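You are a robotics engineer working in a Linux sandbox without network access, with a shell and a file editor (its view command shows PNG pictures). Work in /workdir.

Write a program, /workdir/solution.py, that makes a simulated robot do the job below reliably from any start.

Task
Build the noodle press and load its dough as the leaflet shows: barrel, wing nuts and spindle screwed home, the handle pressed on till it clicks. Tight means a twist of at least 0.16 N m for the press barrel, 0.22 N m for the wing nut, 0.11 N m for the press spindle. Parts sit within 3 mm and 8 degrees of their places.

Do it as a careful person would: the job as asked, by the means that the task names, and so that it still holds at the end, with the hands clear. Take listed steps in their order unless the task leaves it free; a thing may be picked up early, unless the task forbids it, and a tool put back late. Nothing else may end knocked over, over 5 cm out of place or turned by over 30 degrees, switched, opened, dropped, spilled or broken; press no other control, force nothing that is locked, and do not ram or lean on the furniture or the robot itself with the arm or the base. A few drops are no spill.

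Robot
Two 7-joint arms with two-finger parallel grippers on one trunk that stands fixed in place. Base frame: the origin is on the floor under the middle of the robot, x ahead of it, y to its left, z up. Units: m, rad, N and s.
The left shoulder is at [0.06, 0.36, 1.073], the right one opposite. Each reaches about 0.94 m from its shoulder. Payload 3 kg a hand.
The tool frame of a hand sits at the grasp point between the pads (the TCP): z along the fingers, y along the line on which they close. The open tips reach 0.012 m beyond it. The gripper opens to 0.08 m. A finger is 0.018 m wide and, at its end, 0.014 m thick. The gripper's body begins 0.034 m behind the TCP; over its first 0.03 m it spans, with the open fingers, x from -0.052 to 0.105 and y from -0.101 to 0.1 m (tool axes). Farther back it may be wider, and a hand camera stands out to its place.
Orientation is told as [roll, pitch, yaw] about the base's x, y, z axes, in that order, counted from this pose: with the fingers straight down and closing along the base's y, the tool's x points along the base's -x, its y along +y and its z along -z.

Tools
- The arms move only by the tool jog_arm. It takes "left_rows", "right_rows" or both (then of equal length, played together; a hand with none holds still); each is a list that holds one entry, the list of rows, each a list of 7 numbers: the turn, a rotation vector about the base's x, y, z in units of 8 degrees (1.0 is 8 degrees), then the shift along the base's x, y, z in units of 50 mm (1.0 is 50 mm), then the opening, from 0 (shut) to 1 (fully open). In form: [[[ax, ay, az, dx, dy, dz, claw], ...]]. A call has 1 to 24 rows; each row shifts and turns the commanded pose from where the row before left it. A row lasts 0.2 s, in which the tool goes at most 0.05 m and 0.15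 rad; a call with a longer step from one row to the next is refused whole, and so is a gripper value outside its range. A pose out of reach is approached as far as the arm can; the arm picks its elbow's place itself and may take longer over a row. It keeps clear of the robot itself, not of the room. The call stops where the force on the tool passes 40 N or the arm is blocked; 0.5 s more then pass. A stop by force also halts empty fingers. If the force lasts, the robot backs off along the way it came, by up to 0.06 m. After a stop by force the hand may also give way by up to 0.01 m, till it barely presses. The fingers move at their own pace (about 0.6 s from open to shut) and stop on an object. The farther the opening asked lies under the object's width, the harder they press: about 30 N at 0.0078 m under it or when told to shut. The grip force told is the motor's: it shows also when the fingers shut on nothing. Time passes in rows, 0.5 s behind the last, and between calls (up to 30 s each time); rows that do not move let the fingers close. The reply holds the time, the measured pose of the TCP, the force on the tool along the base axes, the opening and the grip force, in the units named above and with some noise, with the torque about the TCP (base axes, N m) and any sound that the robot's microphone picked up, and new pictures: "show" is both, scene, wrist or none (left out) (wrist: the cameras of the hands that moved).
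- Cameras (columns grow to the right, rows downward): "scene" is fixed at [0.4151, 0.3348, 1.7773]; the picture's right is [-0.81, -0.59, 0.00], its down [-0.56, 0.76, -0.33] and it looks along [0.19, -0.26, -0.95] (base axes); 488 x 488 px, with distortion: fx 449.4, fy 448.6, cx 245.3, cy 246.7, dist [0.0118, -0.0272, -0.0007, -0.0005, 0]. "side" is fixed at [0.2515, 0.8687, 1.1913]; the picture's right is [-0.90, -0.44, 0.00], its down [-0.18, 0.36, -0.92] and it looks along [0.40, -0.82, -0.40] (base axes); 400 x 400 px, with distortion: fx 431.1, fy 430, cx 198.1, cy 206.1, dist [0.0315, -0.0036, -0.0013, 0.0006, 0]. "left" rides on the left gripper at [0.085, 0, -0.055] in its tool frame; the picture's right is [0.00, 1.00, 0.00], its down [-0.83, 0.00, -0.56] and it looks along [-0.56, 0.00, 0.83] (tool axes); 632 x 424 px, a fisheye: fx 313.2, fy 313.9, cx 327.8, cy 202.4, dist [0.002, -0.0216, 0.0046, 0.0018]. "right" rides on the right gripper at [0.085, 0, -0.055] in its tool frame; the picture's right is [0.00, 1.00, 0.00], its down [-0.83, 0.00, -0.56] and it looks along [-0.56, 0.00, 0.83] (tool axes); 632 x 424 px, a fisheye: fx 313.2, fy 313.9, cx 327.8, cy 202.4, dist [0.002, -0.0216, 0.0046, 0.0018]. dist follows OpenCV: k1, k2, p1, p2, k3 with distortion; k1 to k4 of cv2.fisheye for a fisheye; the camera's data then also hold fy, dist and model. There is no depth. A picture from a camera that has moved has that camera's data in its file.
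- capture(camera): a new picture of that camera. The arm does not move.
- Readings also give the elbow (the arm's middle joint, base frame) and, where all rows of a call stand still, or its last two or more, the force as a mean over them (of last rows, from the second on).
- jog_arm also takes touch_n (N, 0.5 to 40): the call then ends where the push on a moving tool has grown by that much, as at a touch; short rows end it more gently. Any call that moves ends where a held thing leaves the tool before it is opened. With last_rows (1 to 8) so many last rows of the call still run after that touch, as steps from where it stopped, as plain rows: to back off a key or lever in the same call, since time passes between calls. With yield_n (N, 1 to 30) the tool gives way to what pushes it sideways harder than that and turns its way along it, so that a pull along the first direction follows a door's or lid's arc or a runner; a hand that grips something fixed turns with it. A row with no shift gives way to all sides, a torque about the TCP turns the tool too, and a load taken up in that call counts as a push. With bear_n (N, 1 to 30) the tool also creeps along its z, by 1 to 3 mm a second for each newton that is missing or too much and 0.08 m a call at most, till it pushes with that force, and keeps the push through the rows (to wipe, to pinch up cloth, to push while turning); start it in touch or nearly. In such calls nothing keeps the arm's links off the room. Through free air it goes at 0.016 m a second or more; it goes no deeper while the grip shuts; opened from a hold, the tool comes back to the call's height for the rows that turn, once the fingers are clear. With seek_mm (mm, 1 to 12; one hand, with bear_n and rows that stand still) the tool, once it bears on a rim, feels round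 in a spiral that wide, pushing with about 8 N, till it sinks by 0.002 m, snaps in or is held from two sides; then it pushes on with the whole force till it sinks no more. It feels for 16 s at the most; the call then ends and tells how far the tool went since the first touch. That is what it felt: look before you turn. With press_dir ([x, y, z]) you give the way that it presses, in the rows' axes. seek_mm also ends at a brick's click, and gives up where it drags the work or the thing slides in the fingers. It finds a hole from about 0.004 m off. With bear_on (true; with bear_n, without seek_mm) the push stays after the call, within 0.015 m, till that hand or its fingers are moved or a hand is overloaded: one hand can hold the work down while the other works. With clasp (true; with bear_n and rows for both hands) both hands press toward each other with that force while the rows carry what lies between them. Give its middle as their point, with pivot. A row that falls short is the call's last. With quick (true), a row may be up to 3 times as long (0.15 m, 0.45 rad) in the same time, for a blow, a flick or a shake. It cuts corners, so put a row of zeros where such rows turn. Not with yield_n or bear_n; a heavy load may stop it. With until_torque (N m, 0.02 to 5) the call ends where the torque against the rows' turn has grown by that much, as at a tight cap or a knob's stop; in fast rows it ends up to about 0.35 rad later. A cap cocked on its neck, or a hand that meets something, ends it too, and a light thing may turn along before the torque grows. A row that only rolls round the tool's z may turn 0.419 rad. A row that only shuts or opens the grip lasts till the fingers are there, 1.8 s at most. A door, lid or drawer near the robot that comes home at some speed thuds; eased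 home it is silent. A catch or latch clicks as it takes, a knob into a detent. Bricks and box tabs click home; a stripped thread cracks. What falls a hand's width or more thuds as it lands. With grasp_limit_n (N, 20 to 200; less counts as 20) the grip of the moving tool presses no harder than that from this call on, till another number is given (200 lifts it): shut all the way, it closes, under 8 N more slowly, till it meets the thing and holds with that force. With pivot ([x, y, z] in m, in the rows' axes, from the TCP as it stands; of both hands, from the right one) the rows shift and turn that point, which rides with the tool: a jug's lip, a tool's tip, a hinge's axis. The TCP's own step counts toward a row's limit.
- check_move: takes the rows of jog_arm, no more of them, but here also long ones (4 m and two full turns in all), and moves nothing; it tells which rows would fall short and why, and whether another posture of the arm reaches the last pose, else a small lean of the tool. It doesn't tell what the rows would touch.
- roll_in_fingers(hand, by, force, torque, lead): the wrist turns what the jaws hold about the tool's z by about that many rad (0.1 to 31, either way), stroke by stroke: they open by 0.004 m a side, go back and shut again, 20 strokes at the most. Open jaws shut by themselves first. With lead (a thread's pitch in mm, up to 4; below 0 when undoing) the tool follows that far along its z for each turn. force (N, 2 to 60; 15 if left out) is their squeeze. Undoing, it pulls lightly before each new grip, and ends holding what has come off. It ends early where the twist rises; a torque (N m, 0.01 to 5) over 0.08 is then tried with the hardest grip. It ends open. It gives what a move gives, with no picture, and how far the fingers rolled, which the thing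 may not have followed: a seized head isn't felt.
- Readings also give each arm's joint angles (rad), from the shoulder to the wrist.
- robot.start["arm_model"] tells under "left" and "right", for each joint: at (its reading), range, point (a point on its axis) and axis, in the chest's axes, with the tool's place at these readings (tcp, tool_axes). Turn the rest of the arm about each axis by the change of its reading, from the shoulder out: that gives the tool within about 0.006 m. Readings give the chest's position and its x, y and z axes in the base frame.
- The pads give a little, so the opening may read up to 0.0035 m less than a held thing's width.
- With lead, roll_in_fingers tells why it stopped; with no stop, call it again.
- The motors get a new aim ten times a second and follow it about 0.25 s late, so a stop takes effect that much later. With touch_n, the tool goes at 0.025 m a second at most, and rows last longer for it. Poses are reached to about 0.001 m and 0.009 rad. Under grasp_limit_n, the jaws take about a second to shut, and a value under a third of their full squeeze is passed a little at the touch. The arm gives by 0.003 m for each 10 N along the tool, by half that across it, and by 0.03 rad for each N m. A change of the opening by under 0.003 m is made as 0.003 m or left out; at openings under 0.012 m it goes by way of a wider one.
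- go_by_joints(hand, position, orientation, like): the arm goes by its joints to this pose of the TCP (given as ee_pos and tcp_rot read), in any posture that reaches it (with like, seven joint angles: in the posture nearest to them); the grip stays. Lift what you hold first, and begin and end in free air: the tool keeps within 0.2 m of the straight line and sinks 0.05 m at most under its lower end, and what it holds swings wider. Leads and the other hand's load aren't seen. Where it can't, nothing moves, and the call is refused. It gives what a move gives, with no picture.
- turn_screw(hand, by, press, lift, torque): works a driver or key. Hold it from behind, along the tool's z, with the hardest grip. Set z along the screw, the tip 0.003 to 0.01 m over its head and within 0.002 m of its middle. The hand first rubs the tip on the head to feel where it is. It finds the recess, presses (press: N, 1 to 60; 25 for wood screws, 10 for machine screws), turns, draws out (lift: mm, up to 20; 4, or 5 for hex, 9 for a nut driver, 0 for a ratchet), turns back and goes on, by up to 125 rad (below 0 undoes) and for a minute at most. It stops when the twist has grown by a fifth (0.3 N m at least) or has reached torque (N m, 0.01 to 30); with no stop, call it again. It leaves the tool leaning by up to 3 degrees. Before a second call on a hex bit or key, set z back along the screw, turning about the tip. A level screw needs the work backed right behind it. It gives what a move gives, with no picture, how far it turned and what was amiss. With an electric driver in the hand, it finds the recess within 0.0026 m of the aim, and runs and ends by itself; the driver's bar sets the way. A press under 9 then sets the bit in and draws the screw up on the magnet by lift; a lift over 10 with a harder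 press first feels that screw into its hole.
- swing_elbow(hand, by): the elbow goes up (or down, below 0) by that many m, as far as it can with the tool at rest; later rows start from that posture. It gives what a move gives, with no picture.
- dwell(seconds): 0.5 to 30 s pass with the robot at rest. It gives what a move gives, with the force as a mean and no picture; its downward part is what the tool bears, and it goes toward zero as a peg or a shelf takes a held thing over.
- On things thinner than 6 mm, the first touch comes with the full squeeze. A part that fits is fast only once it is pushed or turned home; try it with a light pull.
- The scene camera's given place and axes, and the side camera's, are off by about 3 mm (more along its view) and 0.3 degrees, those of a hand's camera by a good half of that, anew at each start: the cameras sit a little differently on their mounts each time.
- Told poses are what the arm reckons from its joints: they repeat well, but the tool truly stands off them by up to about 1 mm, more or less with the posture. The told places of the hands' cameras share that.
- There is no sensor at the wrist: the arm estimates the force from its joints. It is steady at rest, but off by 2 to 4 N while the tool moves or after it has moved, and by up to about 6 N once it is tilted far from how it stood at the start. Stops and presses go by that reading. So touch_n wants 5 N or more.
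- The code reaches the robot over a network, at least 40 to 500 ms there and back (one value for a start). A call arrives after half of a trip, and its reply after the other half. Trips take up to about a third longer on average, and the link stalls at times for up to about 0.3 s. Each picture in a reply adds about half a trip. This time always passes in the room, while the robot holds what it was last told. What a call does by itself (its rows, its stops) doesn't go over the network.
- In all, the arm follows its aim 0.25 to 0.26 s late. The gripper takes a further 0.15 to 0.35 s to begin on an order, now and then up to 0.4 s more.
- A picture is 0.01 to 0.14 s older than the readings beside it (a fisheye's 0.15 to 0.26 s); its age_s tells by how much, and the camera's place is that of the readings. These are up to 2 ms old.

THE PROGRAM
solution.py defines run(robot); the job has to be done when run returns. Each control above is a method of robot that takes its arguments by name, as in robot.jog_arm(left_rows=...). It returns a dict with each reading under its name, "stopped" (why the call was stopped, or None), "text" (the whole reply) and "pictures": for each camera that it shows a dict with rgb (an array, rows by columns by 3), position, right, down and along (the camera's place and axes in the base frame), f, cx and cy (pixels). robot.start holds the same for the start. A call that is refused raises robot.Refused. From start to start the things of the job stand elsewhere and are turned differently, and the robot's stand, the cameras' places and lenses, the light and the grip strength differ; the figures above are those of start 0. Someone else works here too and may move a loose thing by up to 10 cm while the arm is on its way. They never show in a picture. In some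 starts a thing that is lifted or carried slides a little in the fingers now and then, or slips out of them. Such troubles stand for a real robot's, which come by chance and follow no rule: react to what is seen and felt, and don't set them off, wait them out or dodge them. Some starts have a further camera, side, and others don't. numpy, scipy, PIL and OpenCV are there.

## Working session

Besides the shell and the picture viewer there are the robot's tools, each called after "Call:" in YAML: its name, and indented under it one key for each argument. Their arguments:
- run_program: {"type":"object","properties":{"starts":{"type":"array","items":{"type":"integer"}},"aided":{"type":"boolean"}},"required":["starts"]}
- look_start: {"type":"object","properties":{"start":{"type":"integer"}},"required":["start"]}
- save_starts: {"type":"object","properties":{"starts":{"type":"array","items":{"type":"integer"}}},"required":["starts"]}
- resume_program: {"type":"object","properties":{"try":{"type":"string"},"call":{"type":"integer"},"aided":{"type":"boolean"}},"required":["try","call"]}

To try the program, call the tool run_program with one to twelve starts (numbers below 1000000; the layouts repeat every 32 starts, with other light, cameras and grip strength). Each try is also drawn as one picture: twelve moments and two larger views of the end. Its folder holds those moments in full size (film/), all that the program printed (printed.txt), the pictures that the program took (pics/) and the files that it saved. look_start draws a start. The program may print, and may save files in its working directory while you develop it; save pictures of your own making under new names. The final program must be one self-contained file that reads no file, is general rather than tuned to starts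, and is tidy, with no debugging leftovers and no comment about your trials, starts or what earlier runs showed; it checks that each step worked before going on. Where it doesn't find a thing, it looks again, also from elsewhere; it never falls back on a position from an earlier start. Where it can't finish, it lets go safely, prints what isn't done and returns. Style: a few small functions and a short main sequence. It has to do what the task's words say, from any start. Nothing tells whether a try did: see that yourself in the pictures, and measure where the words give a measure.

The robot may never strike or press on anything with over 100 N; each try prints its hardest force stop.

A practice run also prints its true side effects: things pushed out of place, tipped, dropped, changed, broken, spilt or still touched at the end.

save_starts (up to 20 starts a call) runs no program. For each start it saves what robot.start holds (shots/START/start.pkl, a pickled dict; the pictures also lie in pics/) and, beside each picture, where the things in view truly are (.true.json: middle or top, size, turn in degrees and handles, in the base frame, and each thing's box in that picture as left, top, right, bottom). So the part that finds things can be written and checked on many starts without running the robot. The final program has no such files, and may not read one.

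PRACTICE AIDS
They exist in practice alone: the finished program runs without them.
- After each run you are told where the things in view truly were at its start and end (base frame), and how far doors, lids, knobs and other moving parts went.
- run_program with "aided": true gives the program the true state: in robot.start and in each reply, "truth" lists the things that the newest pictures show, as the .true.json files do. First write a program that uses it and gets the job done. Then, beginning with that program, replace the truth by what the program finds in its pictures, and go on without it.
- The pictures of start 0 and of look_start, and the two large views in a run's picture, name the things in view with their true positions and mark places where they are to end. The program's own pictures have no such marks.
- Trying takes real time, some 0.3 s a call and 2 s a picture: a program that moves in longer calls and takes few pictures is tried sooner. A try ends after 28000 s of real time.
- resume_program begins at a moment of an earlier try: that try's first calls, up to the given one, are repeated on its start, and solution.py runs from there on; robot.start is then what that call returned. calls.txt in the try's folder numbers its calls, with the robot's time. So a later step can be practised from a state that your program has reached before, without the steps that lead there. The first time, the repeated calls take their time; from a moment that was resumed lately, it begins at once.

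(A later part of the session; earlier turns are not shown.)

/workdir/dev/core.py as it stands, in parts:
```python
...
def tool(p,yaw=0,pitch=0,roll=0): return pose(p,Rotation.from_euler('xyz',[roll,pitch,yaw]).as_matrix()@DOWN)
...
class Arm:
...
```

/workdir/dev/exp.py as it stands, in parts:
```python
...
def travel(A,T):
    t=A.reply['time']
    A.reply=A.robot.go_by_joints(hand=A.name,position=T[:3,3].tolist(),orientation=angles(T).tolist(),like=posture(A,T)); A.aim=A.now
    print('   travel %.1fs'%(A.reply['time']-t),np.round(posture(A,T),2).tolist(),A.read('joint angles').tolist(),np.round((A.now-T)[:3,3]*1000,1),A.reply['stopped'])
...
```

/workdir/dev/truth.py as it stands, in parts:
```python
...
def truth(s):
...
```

```bash
cd /workdir && cat dev/exp.py && cat dev/geo.py && cat dev/truth.py && cat dev/measure.py && cat solution.py
```

```text
from core import *
import pickle,measure,geo
KNOWN=('time','left_','right_','chest','left joints','right joints')
class Spy:
    def __init__(s,robot): s.r=robot; s.start=robot.start; s.Refused=robot.Refused; s.n=0; s.log=[]
    def __getattr__(s,f):
        def call(**k):
            r=getattr(s.r,f)(**k); s.n+=1; s.log.append((f,k,{a:b for a,b in r.items() if a!='pictures'})); pickle.dump(s.log,open('log.pkl','wb')); return r
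        return call
def say(A,tag=''):
    r=A.reply; ex=' | '.join(l for l in r['text'].split('\n') if not l.startswith(KNOWN)).replace('the force on the tool changed by as much as was asked','TOUCH').replace("; the commanded pose now lies on the row's line, as far along as the tool got",'')
    ex=' | '.join(e for e in ex.split(' | ') if not e.startswith(('hardest','stops so'))).replace('; the commanded pose is now the measured one','')
    print('#%d %s p=%s r=%s F=%s Tz=%.2f w=%.4f g=%.0f %s'%(A.robot.n,tag,np.round(A.read('ee_pos')*1000,1).tolist(),A.read('tcp_rot').tolist(),A.read('force').tolist(),A.read('wrist_torque')[2],A.width,A.read('grip_force'),ex))
def fmt(T): return '%s %s'%(np.round(T[:3,3]*1000,2).tolist(),np.round(Rotation.from_matrix(T[:3,:3]).as_euler('xyz',degrees=True),2).tolist())
def draw(v,things,target,half,n=400,others=()):
    c=dict(v.pic); c['position']=v.eye; c['right'],c['down'],c['along']=v.T[:3,:3].T
    im=geo.virt(c,target,c['down'],half,n).copy()
    a=unit(np.array(target)-v.eye); r=unit(np.cross(a,c['down'])); d=np.cross(a,r); D=norm(np.array(target)-v.eye)
    for sh,T in things:
        P=apply(T,v.outline(sh,T,[t for t in things if t[1] is not T]+list(others))[:,:3])-v.eye
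        uv=np.c_[P@r,P@d]/(P@a)[:,None]*D/(2*half/n)+n/2
        for p in uv:
            if abs(p).max()<5000: cv2.circle(im,(int(round(p[0]*4)),int(round(p[1]*4))),3,(0,255,255),-1,cv2.LINE_AA,2)
    return im
def calibrate(A,S,yaws,others=()):
    views=[]
    for yaw,back,z in yaws:
        T=tool(S[:3,3]*[1,1,0]+[0,0,z],yaw*deg)@pose((back,0,0)); A.move(T,rest=2); views.append(A.look())
    def place(x):
        for v in views: v.mount(x[6:])
        return S@nudge(x[:6])
    x,sc=adjust(SHAPES['stand'],views,place,[.01,.01,.0003,.002,.002,.05]+[.002]*3+[.003]*3,others,sigmas=(6,4,3,2,1.5,1,1,1))
    A.mount=x[6:]; S=place(x); print('calib',np.round(x*1000,2).tolist(),round(sc,2),fmt(S))
    return S
def grasp(A,kind,P,yaw,height,opening,off=(0,0),close=0,flat=True,slack=(.01,.01,0,0,0,.1)):
    sh=SHAPES[kind]
    G=lambda:tool(P[:3,3]+[0,0,height],yaw)@pose((*off,0))
    A.opening=opening; A.move(pose((*A.aim[:2,3],max(A.aim[2,3],.99)),A.aim[:3,:3])); A.move(raised(G(),.99-G()[2,3])); A.move(raised(G(),.04),rest=2)
    v=A.look(); P,sc=fit(sh,P,[v],slack,sigmas=(6,4,3,2,1.5,1,1)); print(kind,'at',fmt(P),round(sc,2))
    A.settle(raised(G(),.015)); A.move(raised(A.aim,-.015),step=.005,touch_n=6); A.grip(close); A.move(A.now,rest=3); say(A,'gripped')
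    H=inv(A.now)@P
    A.move(raised(A.aim,.99-A.aim[2,3]+(.04 if height>.05 else 0)),rest=2); say(A,'lifted')
    return H
def inhand(A,kind,H,v):
    P,sc=fit(SHAPES[kind],A.now@H,[v],(.003,.001,.002,.02,.1,.05),about=A.now)
    H2=inv(A.now)@P; print('  in hand',kind,fmt(H2@pose(R=DOWN)),'was',fmt(H@pose(R=DOWN)),round(sc,2)); return H2
def carry_pose(H,G,yaw=None):
    if yaw is None: return G@inv(H)
    R=tool((0,0,0),yaw)[:3,:3]; R=turn(np.cross(R@H[:3,2],[0,0,1]))@R
    return pose(G[:3,3]-R@H[:3,3],R)
def tr(A,name):
    r=A.robot.capture(camera=A.name); t=[t for t in r['truth'] if t['name']==name]; print('   truth',[(x['centre'],x['yaw'],x['tilt'],x['foot_top_z']) for x in t]); return t
def posture(A,T):
    p=T[:3,3]-.207*T[:3,2]-A.shoulder; az=np.arctan2(p[1],p[0]); sg=1 if A.name=='left' else -1
    r,z=np.hypot(*p[:2])-.088,p[2]; d=np.hypot(r,z); a,b=.3266,.3928; g=np.arctan2(r,z)
    q2=g-np.arccos(min(1,(a*a+d*d-b*b)/(2*a*d)))-.2554; q4=g+np.arccos(min(1,(b*b+d*d-a*a)/(2*b*d)))+.2116-q2
    q7=wrap(sg*(angles(T)[2]-az)+.785)-.785
    return [float(q) for q in (-sg*az,q2,0,q4,0,np.pi-q2-q4,q7)]
def travel(A,T):
    t=A.reply['time']
    A.reply=A.robot.go_by_joints(hand=A.name,position=T[:3,3].tolist(),orientation=angles(T).tolist(),like=posture(A,T)); A.aim=A.now
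    print('   travel %.1fs'%(A.reply['time']-t),np.round(posture(A,T),2).tolist(),A.read('joint angles').tolist(),np.round((A.now-T)[:3,3]*1000,1),A.reply['stopped'])
def twist(A,point,a,spin=.3,**k):
    n=int(np.ceil(abs(a)/spin)); return A.jog([[0,0,a/n/(8*deg),0,0,0,A.opening/.08]]*n,**k)
def screw(A,name,xy,yaw,sweep,opening,pitch,limit=.55,n=40):
    z=A.now[2,3]; total=0
    for k in range(n):
        m=int(np.ceil(sweep/.14)); y0=angles(A.now)[2]; feed=pitch*sweep/2/np.pi
        A.move(tool((*xy,z-feed),wrap(yaw-sweep)),spin=.14,until_torque=limit); say(A,'turn'); total+=wrap(y0-angles(A.now)[2]-1)+1; tr(A,name)
        if A.reply['stopped']: break
        z-=feed; A.grip(opening); twist(A,None,sweep,.4); A.move(tool((*xy,z),yaw)); A.grip(0)
        if A.width<.01: break
    print('total',total/deg)
import numpy as np, cv2, json, pickle
from scipy.spatial.transform import Rotation as Rot
def load_pic(path):
    c=json.load(open(path.replace('.png','.json')))
    c={k:(np.array(v) if isinstance(v,list) else v) for k,v in c.items()}
    c['rgb']=cv2.imread(path)[:,:,::-1].copy()
    return c
def axes(c):
    M=np.array([c['right'],c['down'],c['along']],float)
    u,_,vt=np.linalg.svd(M); return u@vt
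def project(c,P):
    P=np.asarray(P,float); q=(P-c['position'])@axes(c).T
    k=c['dist']
    if c['model']=='fisheye':
        r=np.hypot(q[...,0],q[...,1]); th=np.arctan2(r,q[...,2]); t2=th*th
        d=th*(1+t2*(k[0]+t2*(k[1]+t2*(k[2]+t2*k[3]))))/np.maximum(r,1e-12)
        x,y=q[...,0]*d,q[...,1]*d
    else:
        a,b=q[...,0]/q[...,2],q[...,1]/q[...,2]; r2=a*a+b*b; g=1+r2*(k[0]+r2*(k[1]+r2*k[4]))
        x=a*g+2*k[2]*a*b+k[3]*(r2+2*a*a); y=b*g+k[2]*(r2+2*b*b)+2*k[3]*a*b
    return np.stack([c['f']*x+c['cx'],c['fy']*y+c['cy']],-1)
def ray(c,uv):
    uv=np.asarray(uv,float); K=np.array([[c['f'],0,c['cx']],[0,c['fy'],c['cy']],[0,0,1]])
    k=np.array(c['dist'],float)
    if c['model']=='fisheye':
        x=(uv[...,0]-c['cx'])/c['f']; y=(uv[...,1]-c['cy'])/c['fy']; d=np.hypot(x,y); th=d.copy()
        for _ in range(8):
            t2=th*th; th=d/(1+t2*(k[0]+t2*(k[1]+t2*(k[2]+t2*k[3]))))
        s=np.sin(th)/np.maximum(d,1e-12); q=np.stack([x*s,y*s,np.cos(th)],-1)
    else:
        p=cv2.undistortPoints(uv.reshape(-1,1,2),K,k).reshape(uv.shape); q=np.concatenate([p,np.ones(p.shape[:-1]+(1,))],-1); q/=np.linalg.norm(q,axis=-1,keepdims=True)
    return q@axes(c)
def on_z(c,uv,z):
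    d=ray(c,uv); return c['position']+d*((z-c['position'][2])/d[...,2:3])
def tri(obs):
    A=np.zeros((3,3));b=np.zeros(3)
    for c,uv in obs:
        d=ray(c,uv);M=np.eye(3)-np.outer(d,d);A+=M;b+=M@c['position']
    return np.linalg.solve(A,b)
def ortho(c,origin,ex,ey,w,h,res,interp=cv2.INTER_CUBIC):
    u,v=np.meshgrid((np.arange(w)-w/2)*res,(np.arange(h)-h/2)*res)
    P=np.asarray(origin)+u[...,None]*np.asarray(ex)+v[...,None]*np.asarray(ey)
    m=project(c,P).astype(np.float32)
    return cv2.remap(c['rgb'],m[...,0],m[...,1],interp)
def virt(c,target,up,half,n=600):
    "pinhole view aimed at target; half = half width in metres at target"
    target=np.asarray(target,float); a=target-c['position']; a/=np.linalg.norm(a)
    r=np.cross(a,up); r/=np.linalg.norm(r); d=np.cross(a,r)
    return ortho(c,target,r,d,n,n,2*half/n)
def save(name,rgb): cv2.imwrite('/workdir/view/'+name,np.ascontiguousarray(rgb[:,:,::-1]))
import json,glob,sys
def truth(s):
    th={}
    best=None
    for c in ['scene','left','right','side']:
        try: d=json.load(open(f'/workdir/shots/{s}/pics/000_{c}.true.json'))
        except: continue
        for t in d['things']:
            th[(t['name'],tuple(t['centre']))]=t
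    return sorted(th.values(),key=lambda t:t['name'])
if __name__=='__main__':
    import pickle
    for s in range(32):
        d=pickle.load(open(f'/workdir/shots/{s}/start.pkl','rb'))
        print('==',s,d['left_ee_pos'],d['right_ee_pos'],d['chest position'],list(d['pictures']))
        for t in truth(s):
            print('   %-14s'%t['name'],t['centre'],t['size'],t['yaw'],t['tilt'],t['foot_top_z'],{k:v for k,v in t.items() if k not in('name','centre','size','yaw','tilt','foot_top_z','box')} or '')
import sys; sys.path.insert(0,'/workdir/dev')
from vis import *
import geo
def solve(items,views,x0,prior,sigmas=(4,3,2,2,1.5,1,1,1,1,1)):
    """items: list of (fn(x)->(shape,T), view indices); x: dict; mount in keys m0..m5"""
    keys=list(prior); x=dict(x0)
    def setm(x):
        for v in views: v.mount(np.array([x['m%d'%i] for i in range(6)]))
    for sg in sigmas:
        setm(x); obs=[]
        for fn,idx in items:
            sh,T=fn(x)
            for i in idx:
                v=views[i]; E=edges(v,sh,T); ok=visible(v,sh,T,apply(T,E[:,:3]))
                q,n,w,off=search(v,E,T,sg); obs.append((fn,v,q,n,w*ok,len(E)))
        def res(x):
            setm(x); out=[]
            for fn,v,q,n,w,N in obs:
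                sh,T=fn(x); E=edges(v,sh,T)
                out.append(((v.project(apply(T,E[:,:3]))-q)*n).sum(1) if len(E)==N else np.full(N,np.nan))
            return np.concatenate(out)
        W=np.concatenate([o[4] for o in obs]); r=res(x); J=[]
        for k in keys:
            d=(res({**x,k:x[k]+1e-8})-r)/1e-8; J.append(np.nan_to_num(d))
        J=np.array(J).T; dx=np.zeros(len(keys)); P=np.array([1/prior[k]**2 for k in keys]); e=np.array([x[k]-x0[k] for k in keys])
        for _ in range(5):
            w=W/(1+((r+J@dx)/(0.4*sg))**2)
            dx=-np.linalg.solve(J.T@(J*w[:,None])+np.diag(P),J.T@(w*r)+P*e)
        for k,d in zip(keys,dx): x[k]+=d
    setm(x); print('rms',np.sqrt((w*r*r).sum()/w.sum()))
    return x
def overlay(v,things,target,half,n=400):
    c=dict(v.pic); c['position']=v.eye; c['right'],c['down'],c['along']=v.T[:3,:3].T
    im=geo.virt(c,target,c['down'],half,n).copy()
    a=unit(np.array(target)-v.eye); r=unit(np.cross(a,c['down'])); d=np.cross(a,r); D=np.linalg.norm(np.array(target)-v.eye)
    for sh,T in things:
        E=edges(v,sh,T); P=apply(T,E[:,:3]); P=P[visible(v,sh,T,P)]-v.eye
        uv=np.c_[P@r,P@d]/(P@a)[:,None]*D/(2*half/n)+n/2
        for p in uv: cv2.circle(im,(int(round(p[0]*4)),int(round(p[1]*4))),3,(0,255,255),-1,cv2.LINE_AA,2)
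    return im
def sheet(ims,name,cols=4):
    ims=list(ims)
    while len(ims)%cols: ims.append(ims[0]*0)
    geo.save(name,np.vstack([np.hstack(ims[r:r+cols]) for r in range(0,len(ims),cols)]))
import sys; sys.path.insert(0,'/workdir/dev')
from exp import *
def run(robot):
    robot=Spy(robot); L=Arm(robot,'left'); R=Arm(robot,'right'); ims=[]
    SL,S,L.mount,R.mount=pickle.load(open('/workdir/dev/state014.pkl','rb')); sy=heading(S)
    S,H=pickle.load(open('/workdir/dev/state021.pkl','rb'))
    built=[(SHAPES[k],S@pose((x,0,z))) for k,x,z in (('bowl',0,.012),('cradle',0,.06),('barrel',0,.072),('spacer',-.06,.068),('spacer',.06,.068),('bridge',0,.158),('spindle',0,.15))]
    travel(R,tool((.595,-.255,1.03),90*deg))
    H=grasp(R,'handle',upright(.595,-.255,.744,90*deg),90*deg,.015,.038); R.move(raised(R.now,.04))
    y=sy+np.pi
    travel(R,carry_pose(H,S@pose((0,0,.28)),y)); R.move(carry_pose(H,S@pose((0,.03,.245)),y),rest=2)
    v=R.look(); H=inhand(R,'handle',H,v); G,sc=fit(SHAPES['spindle'],S@pose((0,0,.15)),[v],(.002,.002,.0003,0,0,0),[(SHAPES['handle'],R.now@H)]); print(fmt(inv(S)@G),sc)
    ims.append(draw(v,[(SHAPES['handle'],R.now@H),(SHAPES['spindle'],G)],R.now[:3,3]-[0,0,.02],.07))
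    R.settle(carry_pose(H,G@pose((0,0,.08)),y),H[:3,3]); R.move(raised(R.aim,-.022),step=.002,touch_n=5); say(R,'touch'); print(fmt(inv(S)@R.now@H)); tr(R,'press handle')
    for k in range(14):
        R.move(raised(R.now,-.001)); say(R,'push'); tr(R,'press handle')
        if R.read('force')[2]>32: break
    R.grip(.04); R.move(raised(R.now,.03)); ims.append(draw(R.look(),[],apply(S,[0,0,.22]),.05)); tr(R,'press handle')
    measure.sheet(ims,'t.png',2)
```

View /workdir/start0/pics/000_scene.png

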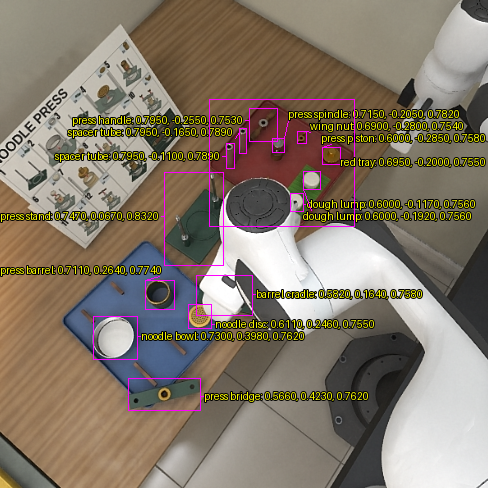

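```bash
cd /workdir && python3 -c "
import sys; sys.path.insert(0,'dev')
from truth import *
import pickle
for s in (0,2):
    d=pickle.load(open(f'shots/{s}/start.pkl','rb'))
    print(d.keys()); print({k:(v if k!='rgb' else v.shape) for k,v in d['pictures']['left'].items()})
    for t in truth(s): print(t)
"; ls view | head -50; ls runs/023_start5 runs/023_start5/pics; cat runs/023_start5/calls.txt | tail -5
```

```text
dict_keys(['stopped', 'text', 'time', 'left_ee_pos', 'left_tcp_rot', 'left_force', 'left_wrist_torque', 'left_gripper_width', 'left_grip_force', 'left_joint angles', 'left_elbow', 'right_ee_pos', 'right_tcp_rot', 'right_force', 'right_wrist_torque', 'right_gripper_width', 'right_grip_force', 'right_joint angles', 'right_elbow', 'chest position', 'chest axes', 'pictures', 'arm_model'])
{'position': array([0.4377, 0.1668, 1.1202]), 'right': array([ 0.0017,  1.    , -0.0011]), 'down': array([ 0.8267, -0.0009,  0.5625]), 'along': array([ 0.5625, -0.002 , -0.8267]), 'f': 313.2, 'cx': 327.8, 'cy': 202.4, 'fy': 313.9, 'dist': array([ 0.002 , -0.0216,  0.0046,  0.0018]), 'model': 'fisheye', 'age_s': 0.169, 'rgb': (424, 632, 3)}
{'name': 'barrel cradle', 'centre': [0.582, 0.164, 0.758], 'size': [0.15, 0.068, 0.019], 'yaw': 25.0, 'tilt': 7, 'foot_top_z': [0.74, 0.776], 'box': [166, 241, 241, 264]}
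{'name': 'dough lump', 'centre': [0.6, -0.117, 0.756], 'size': [0.043, 0.043, 0.024], 'yaw': -90.0, 'tilt': 0, 'foot_top_z': [0.744, 0.768], 'box': [236, 196, 252, 209]}
{'name': 'dough lump', 'centre': [0.6, -0.192, 0.756], 'size': [0.043, 0.043, 0.024], 'yaw': -90.0, 'tilt': 0, 'foot_top_z': [0.744, 0.768], 'box': [246, 187, 261, 199]}
{'name': 'noodle bowl', 'centre': [0.73, 0.398, 0.762], 'size': [0.09, 0.09, 0.036], 'yaw': -96.0, 'tilt': 0, 'foot_top_z': [0.744, 0.78], 'box': [40, 268, 96, 312]}
{'name': 'noodle disc', 'centre': [0.611, 0.246, 0.755], 'size': [0.053, 0.053, 0.004], 'yaw': -95.0, 'tilt': 0, 'foot_top_z': [0.753, 0.757], 'box': [158, 260, 186, 276]}
{'name': 'press barrel', 'centre': [0.711, 0.264, 0.774], 'size': [0.057, 0.057, 0.06], 'yaw': -96.0, 'tilt': 0, 'foot_top_z': [0.744, 0.804], 'box': [107, 233, 138, 273]}
{'name': 'press bridge', 'centre': [0.566, 0.423, 0.762], 'size': [0.15, 0.03, 0.018], 'yaw': 51.0, 'tilt': 14, 'foot_top_z': [0.74, 0.783], 'box': [90, 311, 189, 346]}
{'name': 'press handle', 'centre': [0.795, -0.255, 0.753], 'size': [0.112, 0.024, 0.018], 'yaw': -90.0, 'tilt': 0, 'foot_top_z': [0.744, 0.762], 'box': [189, 170, 209, 185]}
{'name': 'press piston', 'centre': [0.6, -0.285, 0.758], 'size': [0.046, 0.046, 0.029], 'yaw': -90.0, 'tilt': 0, 'foot_top_z': [0.744, 0.773], 'box': [256, 176, 271, 189]}
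{'name': 'press spindle', 'centre': [0.715, -0.205, 0.782], 'size': [0.028, 0.028, 0.076], 'yaw': -90.0, 'tilt': 0, 'foot_top_z': [0.744, 0.82], 'box': [212, 164, 222, 181]}
{'name': 'press stand', 'centre': [0.747, 0.067, 0.832], 'size': [0.17, 0.11, 0.184], 'yaw': -88.0, 'tilt': 0, 'foot_top_z': [0.74, 0.924], 'box': [121, 145, 194, 243]}
{'name': 'red tray', 'centre': [0.695, -0.2, 0.755], 'size': [0.26, 0.29, 0.03], 'yaw': -90.0, 'tilt': 0, 'foot_top_z': [0.74, 0.77], 'box': [157, 169, 283, 217]}
{'name': 'spacer tube', 'centre': [0.795, -0.11, 0.789], 'size': [0.018, 0.018, 0.09], 'yaw': -90.0, 'tilt': 0, 'foot_top_z': [0.744, 0.834], 'box': [173, 164, 180, 197]}
{'name': 'spacer tube', 'centre': [0.795, -0.165, 0.789], 'size': [0.018, 0.018, 0.09], 'yaw': -90.0, 'tilt': 0, 'foot_top_z': [0.744, 0.834], 'box': [182, 159, 189, 190]}
{'name': 'wing nut', 'centre': [0.69, -0.115, 0.754], 'size': [0.036, 0.017, 0.021], 'yaw': -90.0, 'tilt': 0, 'foot_top_z': [0.744, 0.765], 'box': [209, 193, 216, 203]}
{'name': 'wing nut', 'centre': [0.69, -0.28, 0.754], 'size': [0.036, 0.017, 0.021], 'yaw': -90.0, 'tilt': 0, 'foot_top_z': [0.744, 0.765], 'box': [231, 175, 237, 183]}
dict_keys(['stopped', 'text', 'time', 'left_ee_pos', 'left_tcp_rot', 'left_force', 'left_wrist_torque', 'left_gripper_width', 'left_grip_force', 'left_joint angles', 'left_elbow', 'right_ee_pos', 'right_tcp_rot', 'right_force', 'right_wrist_torque', 'right_gripper_width', 'right_grip_force', 'right_joint angles', 'right_elbow', 'chest position', 'chest axes', 'pictures', 'arm_model'])
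{'position': array([0.393 , 0.0832, 1.0942]), 'right': array([-6.e-04,  1.e+00, -1.e-03]), 'down': array([0.8265, 0.0012, 0.5629]), 'along': array([ 5.629e-01, -5.000e-04, -8.265e-01]), 'f': 313.2, 'cx': 327.8, 'cy': 202.4, 'fy': 313.9, 'dist': array([ 0.002 , -0.0216,  0.0046,  0.0018]), 'model': 'fisheye', 'age_s': 0.17, 'rgb': (424, 632, 3)}
{'name': 'barrel cradle', 'centre': [0.645, 0.281, 0.762], 'size': [0.15, 0.068, 0.019], 'yaw': 146.0, 'tilt': 0, 'foot_top_z': [0.753, 0.772], 'box': [152, 267, 215, 316]}
{'name': 'dough lump', 'centre': [0.65, -0.217, 0.756], 'size': [0.043, 0.043, 0.024], 'yaw': -90.0, 'tilt': 0, 'foot_top_z': [0.744, 0.768], 'box': [253, 207, 267, 218]}
{'name': 'dough lump', 'centre': [0.65, -0.292, 0.756], 'size': [0.043, 0.043, 0.024], 'yaw': -90.0, 'tilt': 0, 'foot_top_z': [0.744, 0.768], 'box': [261, 200, 274, 210]}
{'name': 'noodle bowl', 'centre': [0.781, 0.308, 0.762], 'size': [0.09, 0.09, 0.036], 'yaw': -84.0, 'tilt': 0, 'foot_top_z': [0.744, 0.78], 'box': [96, 258, 141, 293]}
{'name': 'noodle disc', 'centre': [0.695, 0.135, 0.755], 'size': [0.053, 0.053, 0.004], 'yaw': -84.0, 'tilt': 0, 'foot_top_z': [0.753, 0.757], 'box': [183, 249, 206, 260]}
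{'name': 'press barrel', 'centre': [0.788, 0.173, 0.774], 'size': [0.057, 0.057, 0.06], 'yaw': -84.0, 'tilt': 0, 'foot_top_z': [0.744, 0.804], 'box': [140, 229, 164, 261]}
{'name': 'press bridge', 'centre': [0.925, 0.333, 0.755], 'size': [0.15, 0.03, 0.018], 'yaw': 101.0, 'tilt': 30, 'foot_top_z': [0.74, 0.771], 'box': [32, 251, 87, 291]}
{'name': 'press handle', 'centre': [0.845, -0.355, 0.753], 'size': [0.112, 0.024, 0.018], 'yaw': -90.0, 'tilt': 0, 'foot_top_z': [0.744, 0.762], 'box': [214, 186, 230, 199]}
{'name': 'press piston', 'centre': [0.65, -0.385, 0.758], 'size': [0.046, 0.046, 0.029], 'yaw': -90.0, 'tilt': 0, 'foot_top_z': [0.744, 0.773], 'box': [269, 192, 282, 203]}
{'name': 'press spindle', 'centre': [0.765, -0.305, 0.782], 'size': [0.028, 0.028, 0.076], 'yaw': -90.0, 'tilt': 0, 'foot_top_z': [0.744, 0.82], 'box': [234, 181, 242, 195]}
{'name': 'press stand', 'centre': [0.778, -0.028, 0.832], 'size': [0.17, 0.11, 0.184], 'yaw': -82.0, 'tilt': 0, 'foot_top_z': [0.74, 0.924], 'box': [167, 162, 222, 243]}
{'name': 'red tray', 'centre': [0.745, -0.3, 0.755], 'size': [0.26, 0.29, 0.03], 'yaw': -90.0, 'tilt': 0, 'foot_top_z': [0.74, 0.77], 'box': [190, 186, 292, 223]}
{'name': 'spacer tube', 'centre': [0.845, -0.21, 0.789], 'size': [0.018, 0.018, 0.09], 'yaw': -90.0, 'tilt': 0, 'foot_top_z': [0.744, 0.834], 'box': [205, 180, 207, 207]}
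{'name': 'spacer tube', 'centre': [0.845, -0.265, 0.789], 'size': [0.018, 0.018, 0.09], 'yaw': -90.0, 'tilt': 0, 'foot_top_z': [0.744, 0.834], 'box': [209, 176, 215, 203]}
{'name': 'wing nut', 'centre': [0.74, -0.215, 0.754], 'size': [0.036, 0.017, 0.021], 'yaw': -90.0, 'tilt': 0, 'foot_top_z': [0.744, 0.765], 'box': [231, 204, 236, 212]}
{'name': 'wing nut', 'centre': [0.74, -0.38, 0.754], 'size': [0.036, 0.017, 0.021], 'yaw': -90.0, 'tilt': 0, 'foot_top_z': [0.744, 0.765], 'box': [248, 190, 253, 198]}
c1.png
c2.png
c3.png
leaf_a.png
leaf_b.png
leaf_c.png
s0_left.png
s0_right.png
s0_scene.png
s0_side.png
scenes0.png
scenes1.png
t.png
runs/023_start5:
calls.txt
film
film.png
log.pkl
pics
printed.txt
solution.py

runs/023_start5/pics:
647_right.json
647_right.png
660_right.json
660_right.png
667_right.json
667_right.png
669_right.json
669_right.png
671_right.json
671_right.png
673_right.json
673_right.png
675_right.json
675_right.png
677_right.json
677_right.png
679_right.json
679_right.png
681_right.json
681_right.png
683_right.json
683_right.png
686_right.json
686_right.png
688_right.json
688_right.png
690_right.json
690_right.png
692_right.json
692_right.png
694_right.json
694_right.png
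696_right.json
696_right.png
699_right.json
699_right.png
700_right.json
700_right.png
631 942.6 s capture
632 944.6 s jog_arm
633 945.7 s jog_arm
634 945.8 s capture
635 946.0 s capture
```

```bash
cd /workdir && cat > solution.py <<'EOF'
import sys; sys.path.insert(0,'/workdir/dev')
from exp import *
def run(robot):
    L=Arm(robot,'left'); R=Arm(robot,'right'); out=[]
    for x in (.40,.55,.70):
        for A,y in ((L,.30),(R,-.22)):
            travel(A,tool((x,y,1.06)))
        for A in (L,R):
            pic=robot.capture(camera=A.name)['pictures'][A.name]; out.append((pic,A.now,A.width))
    pickle.dump(out,open('survey.pkl','wb'))
EOF
```

```text
(no output)
```

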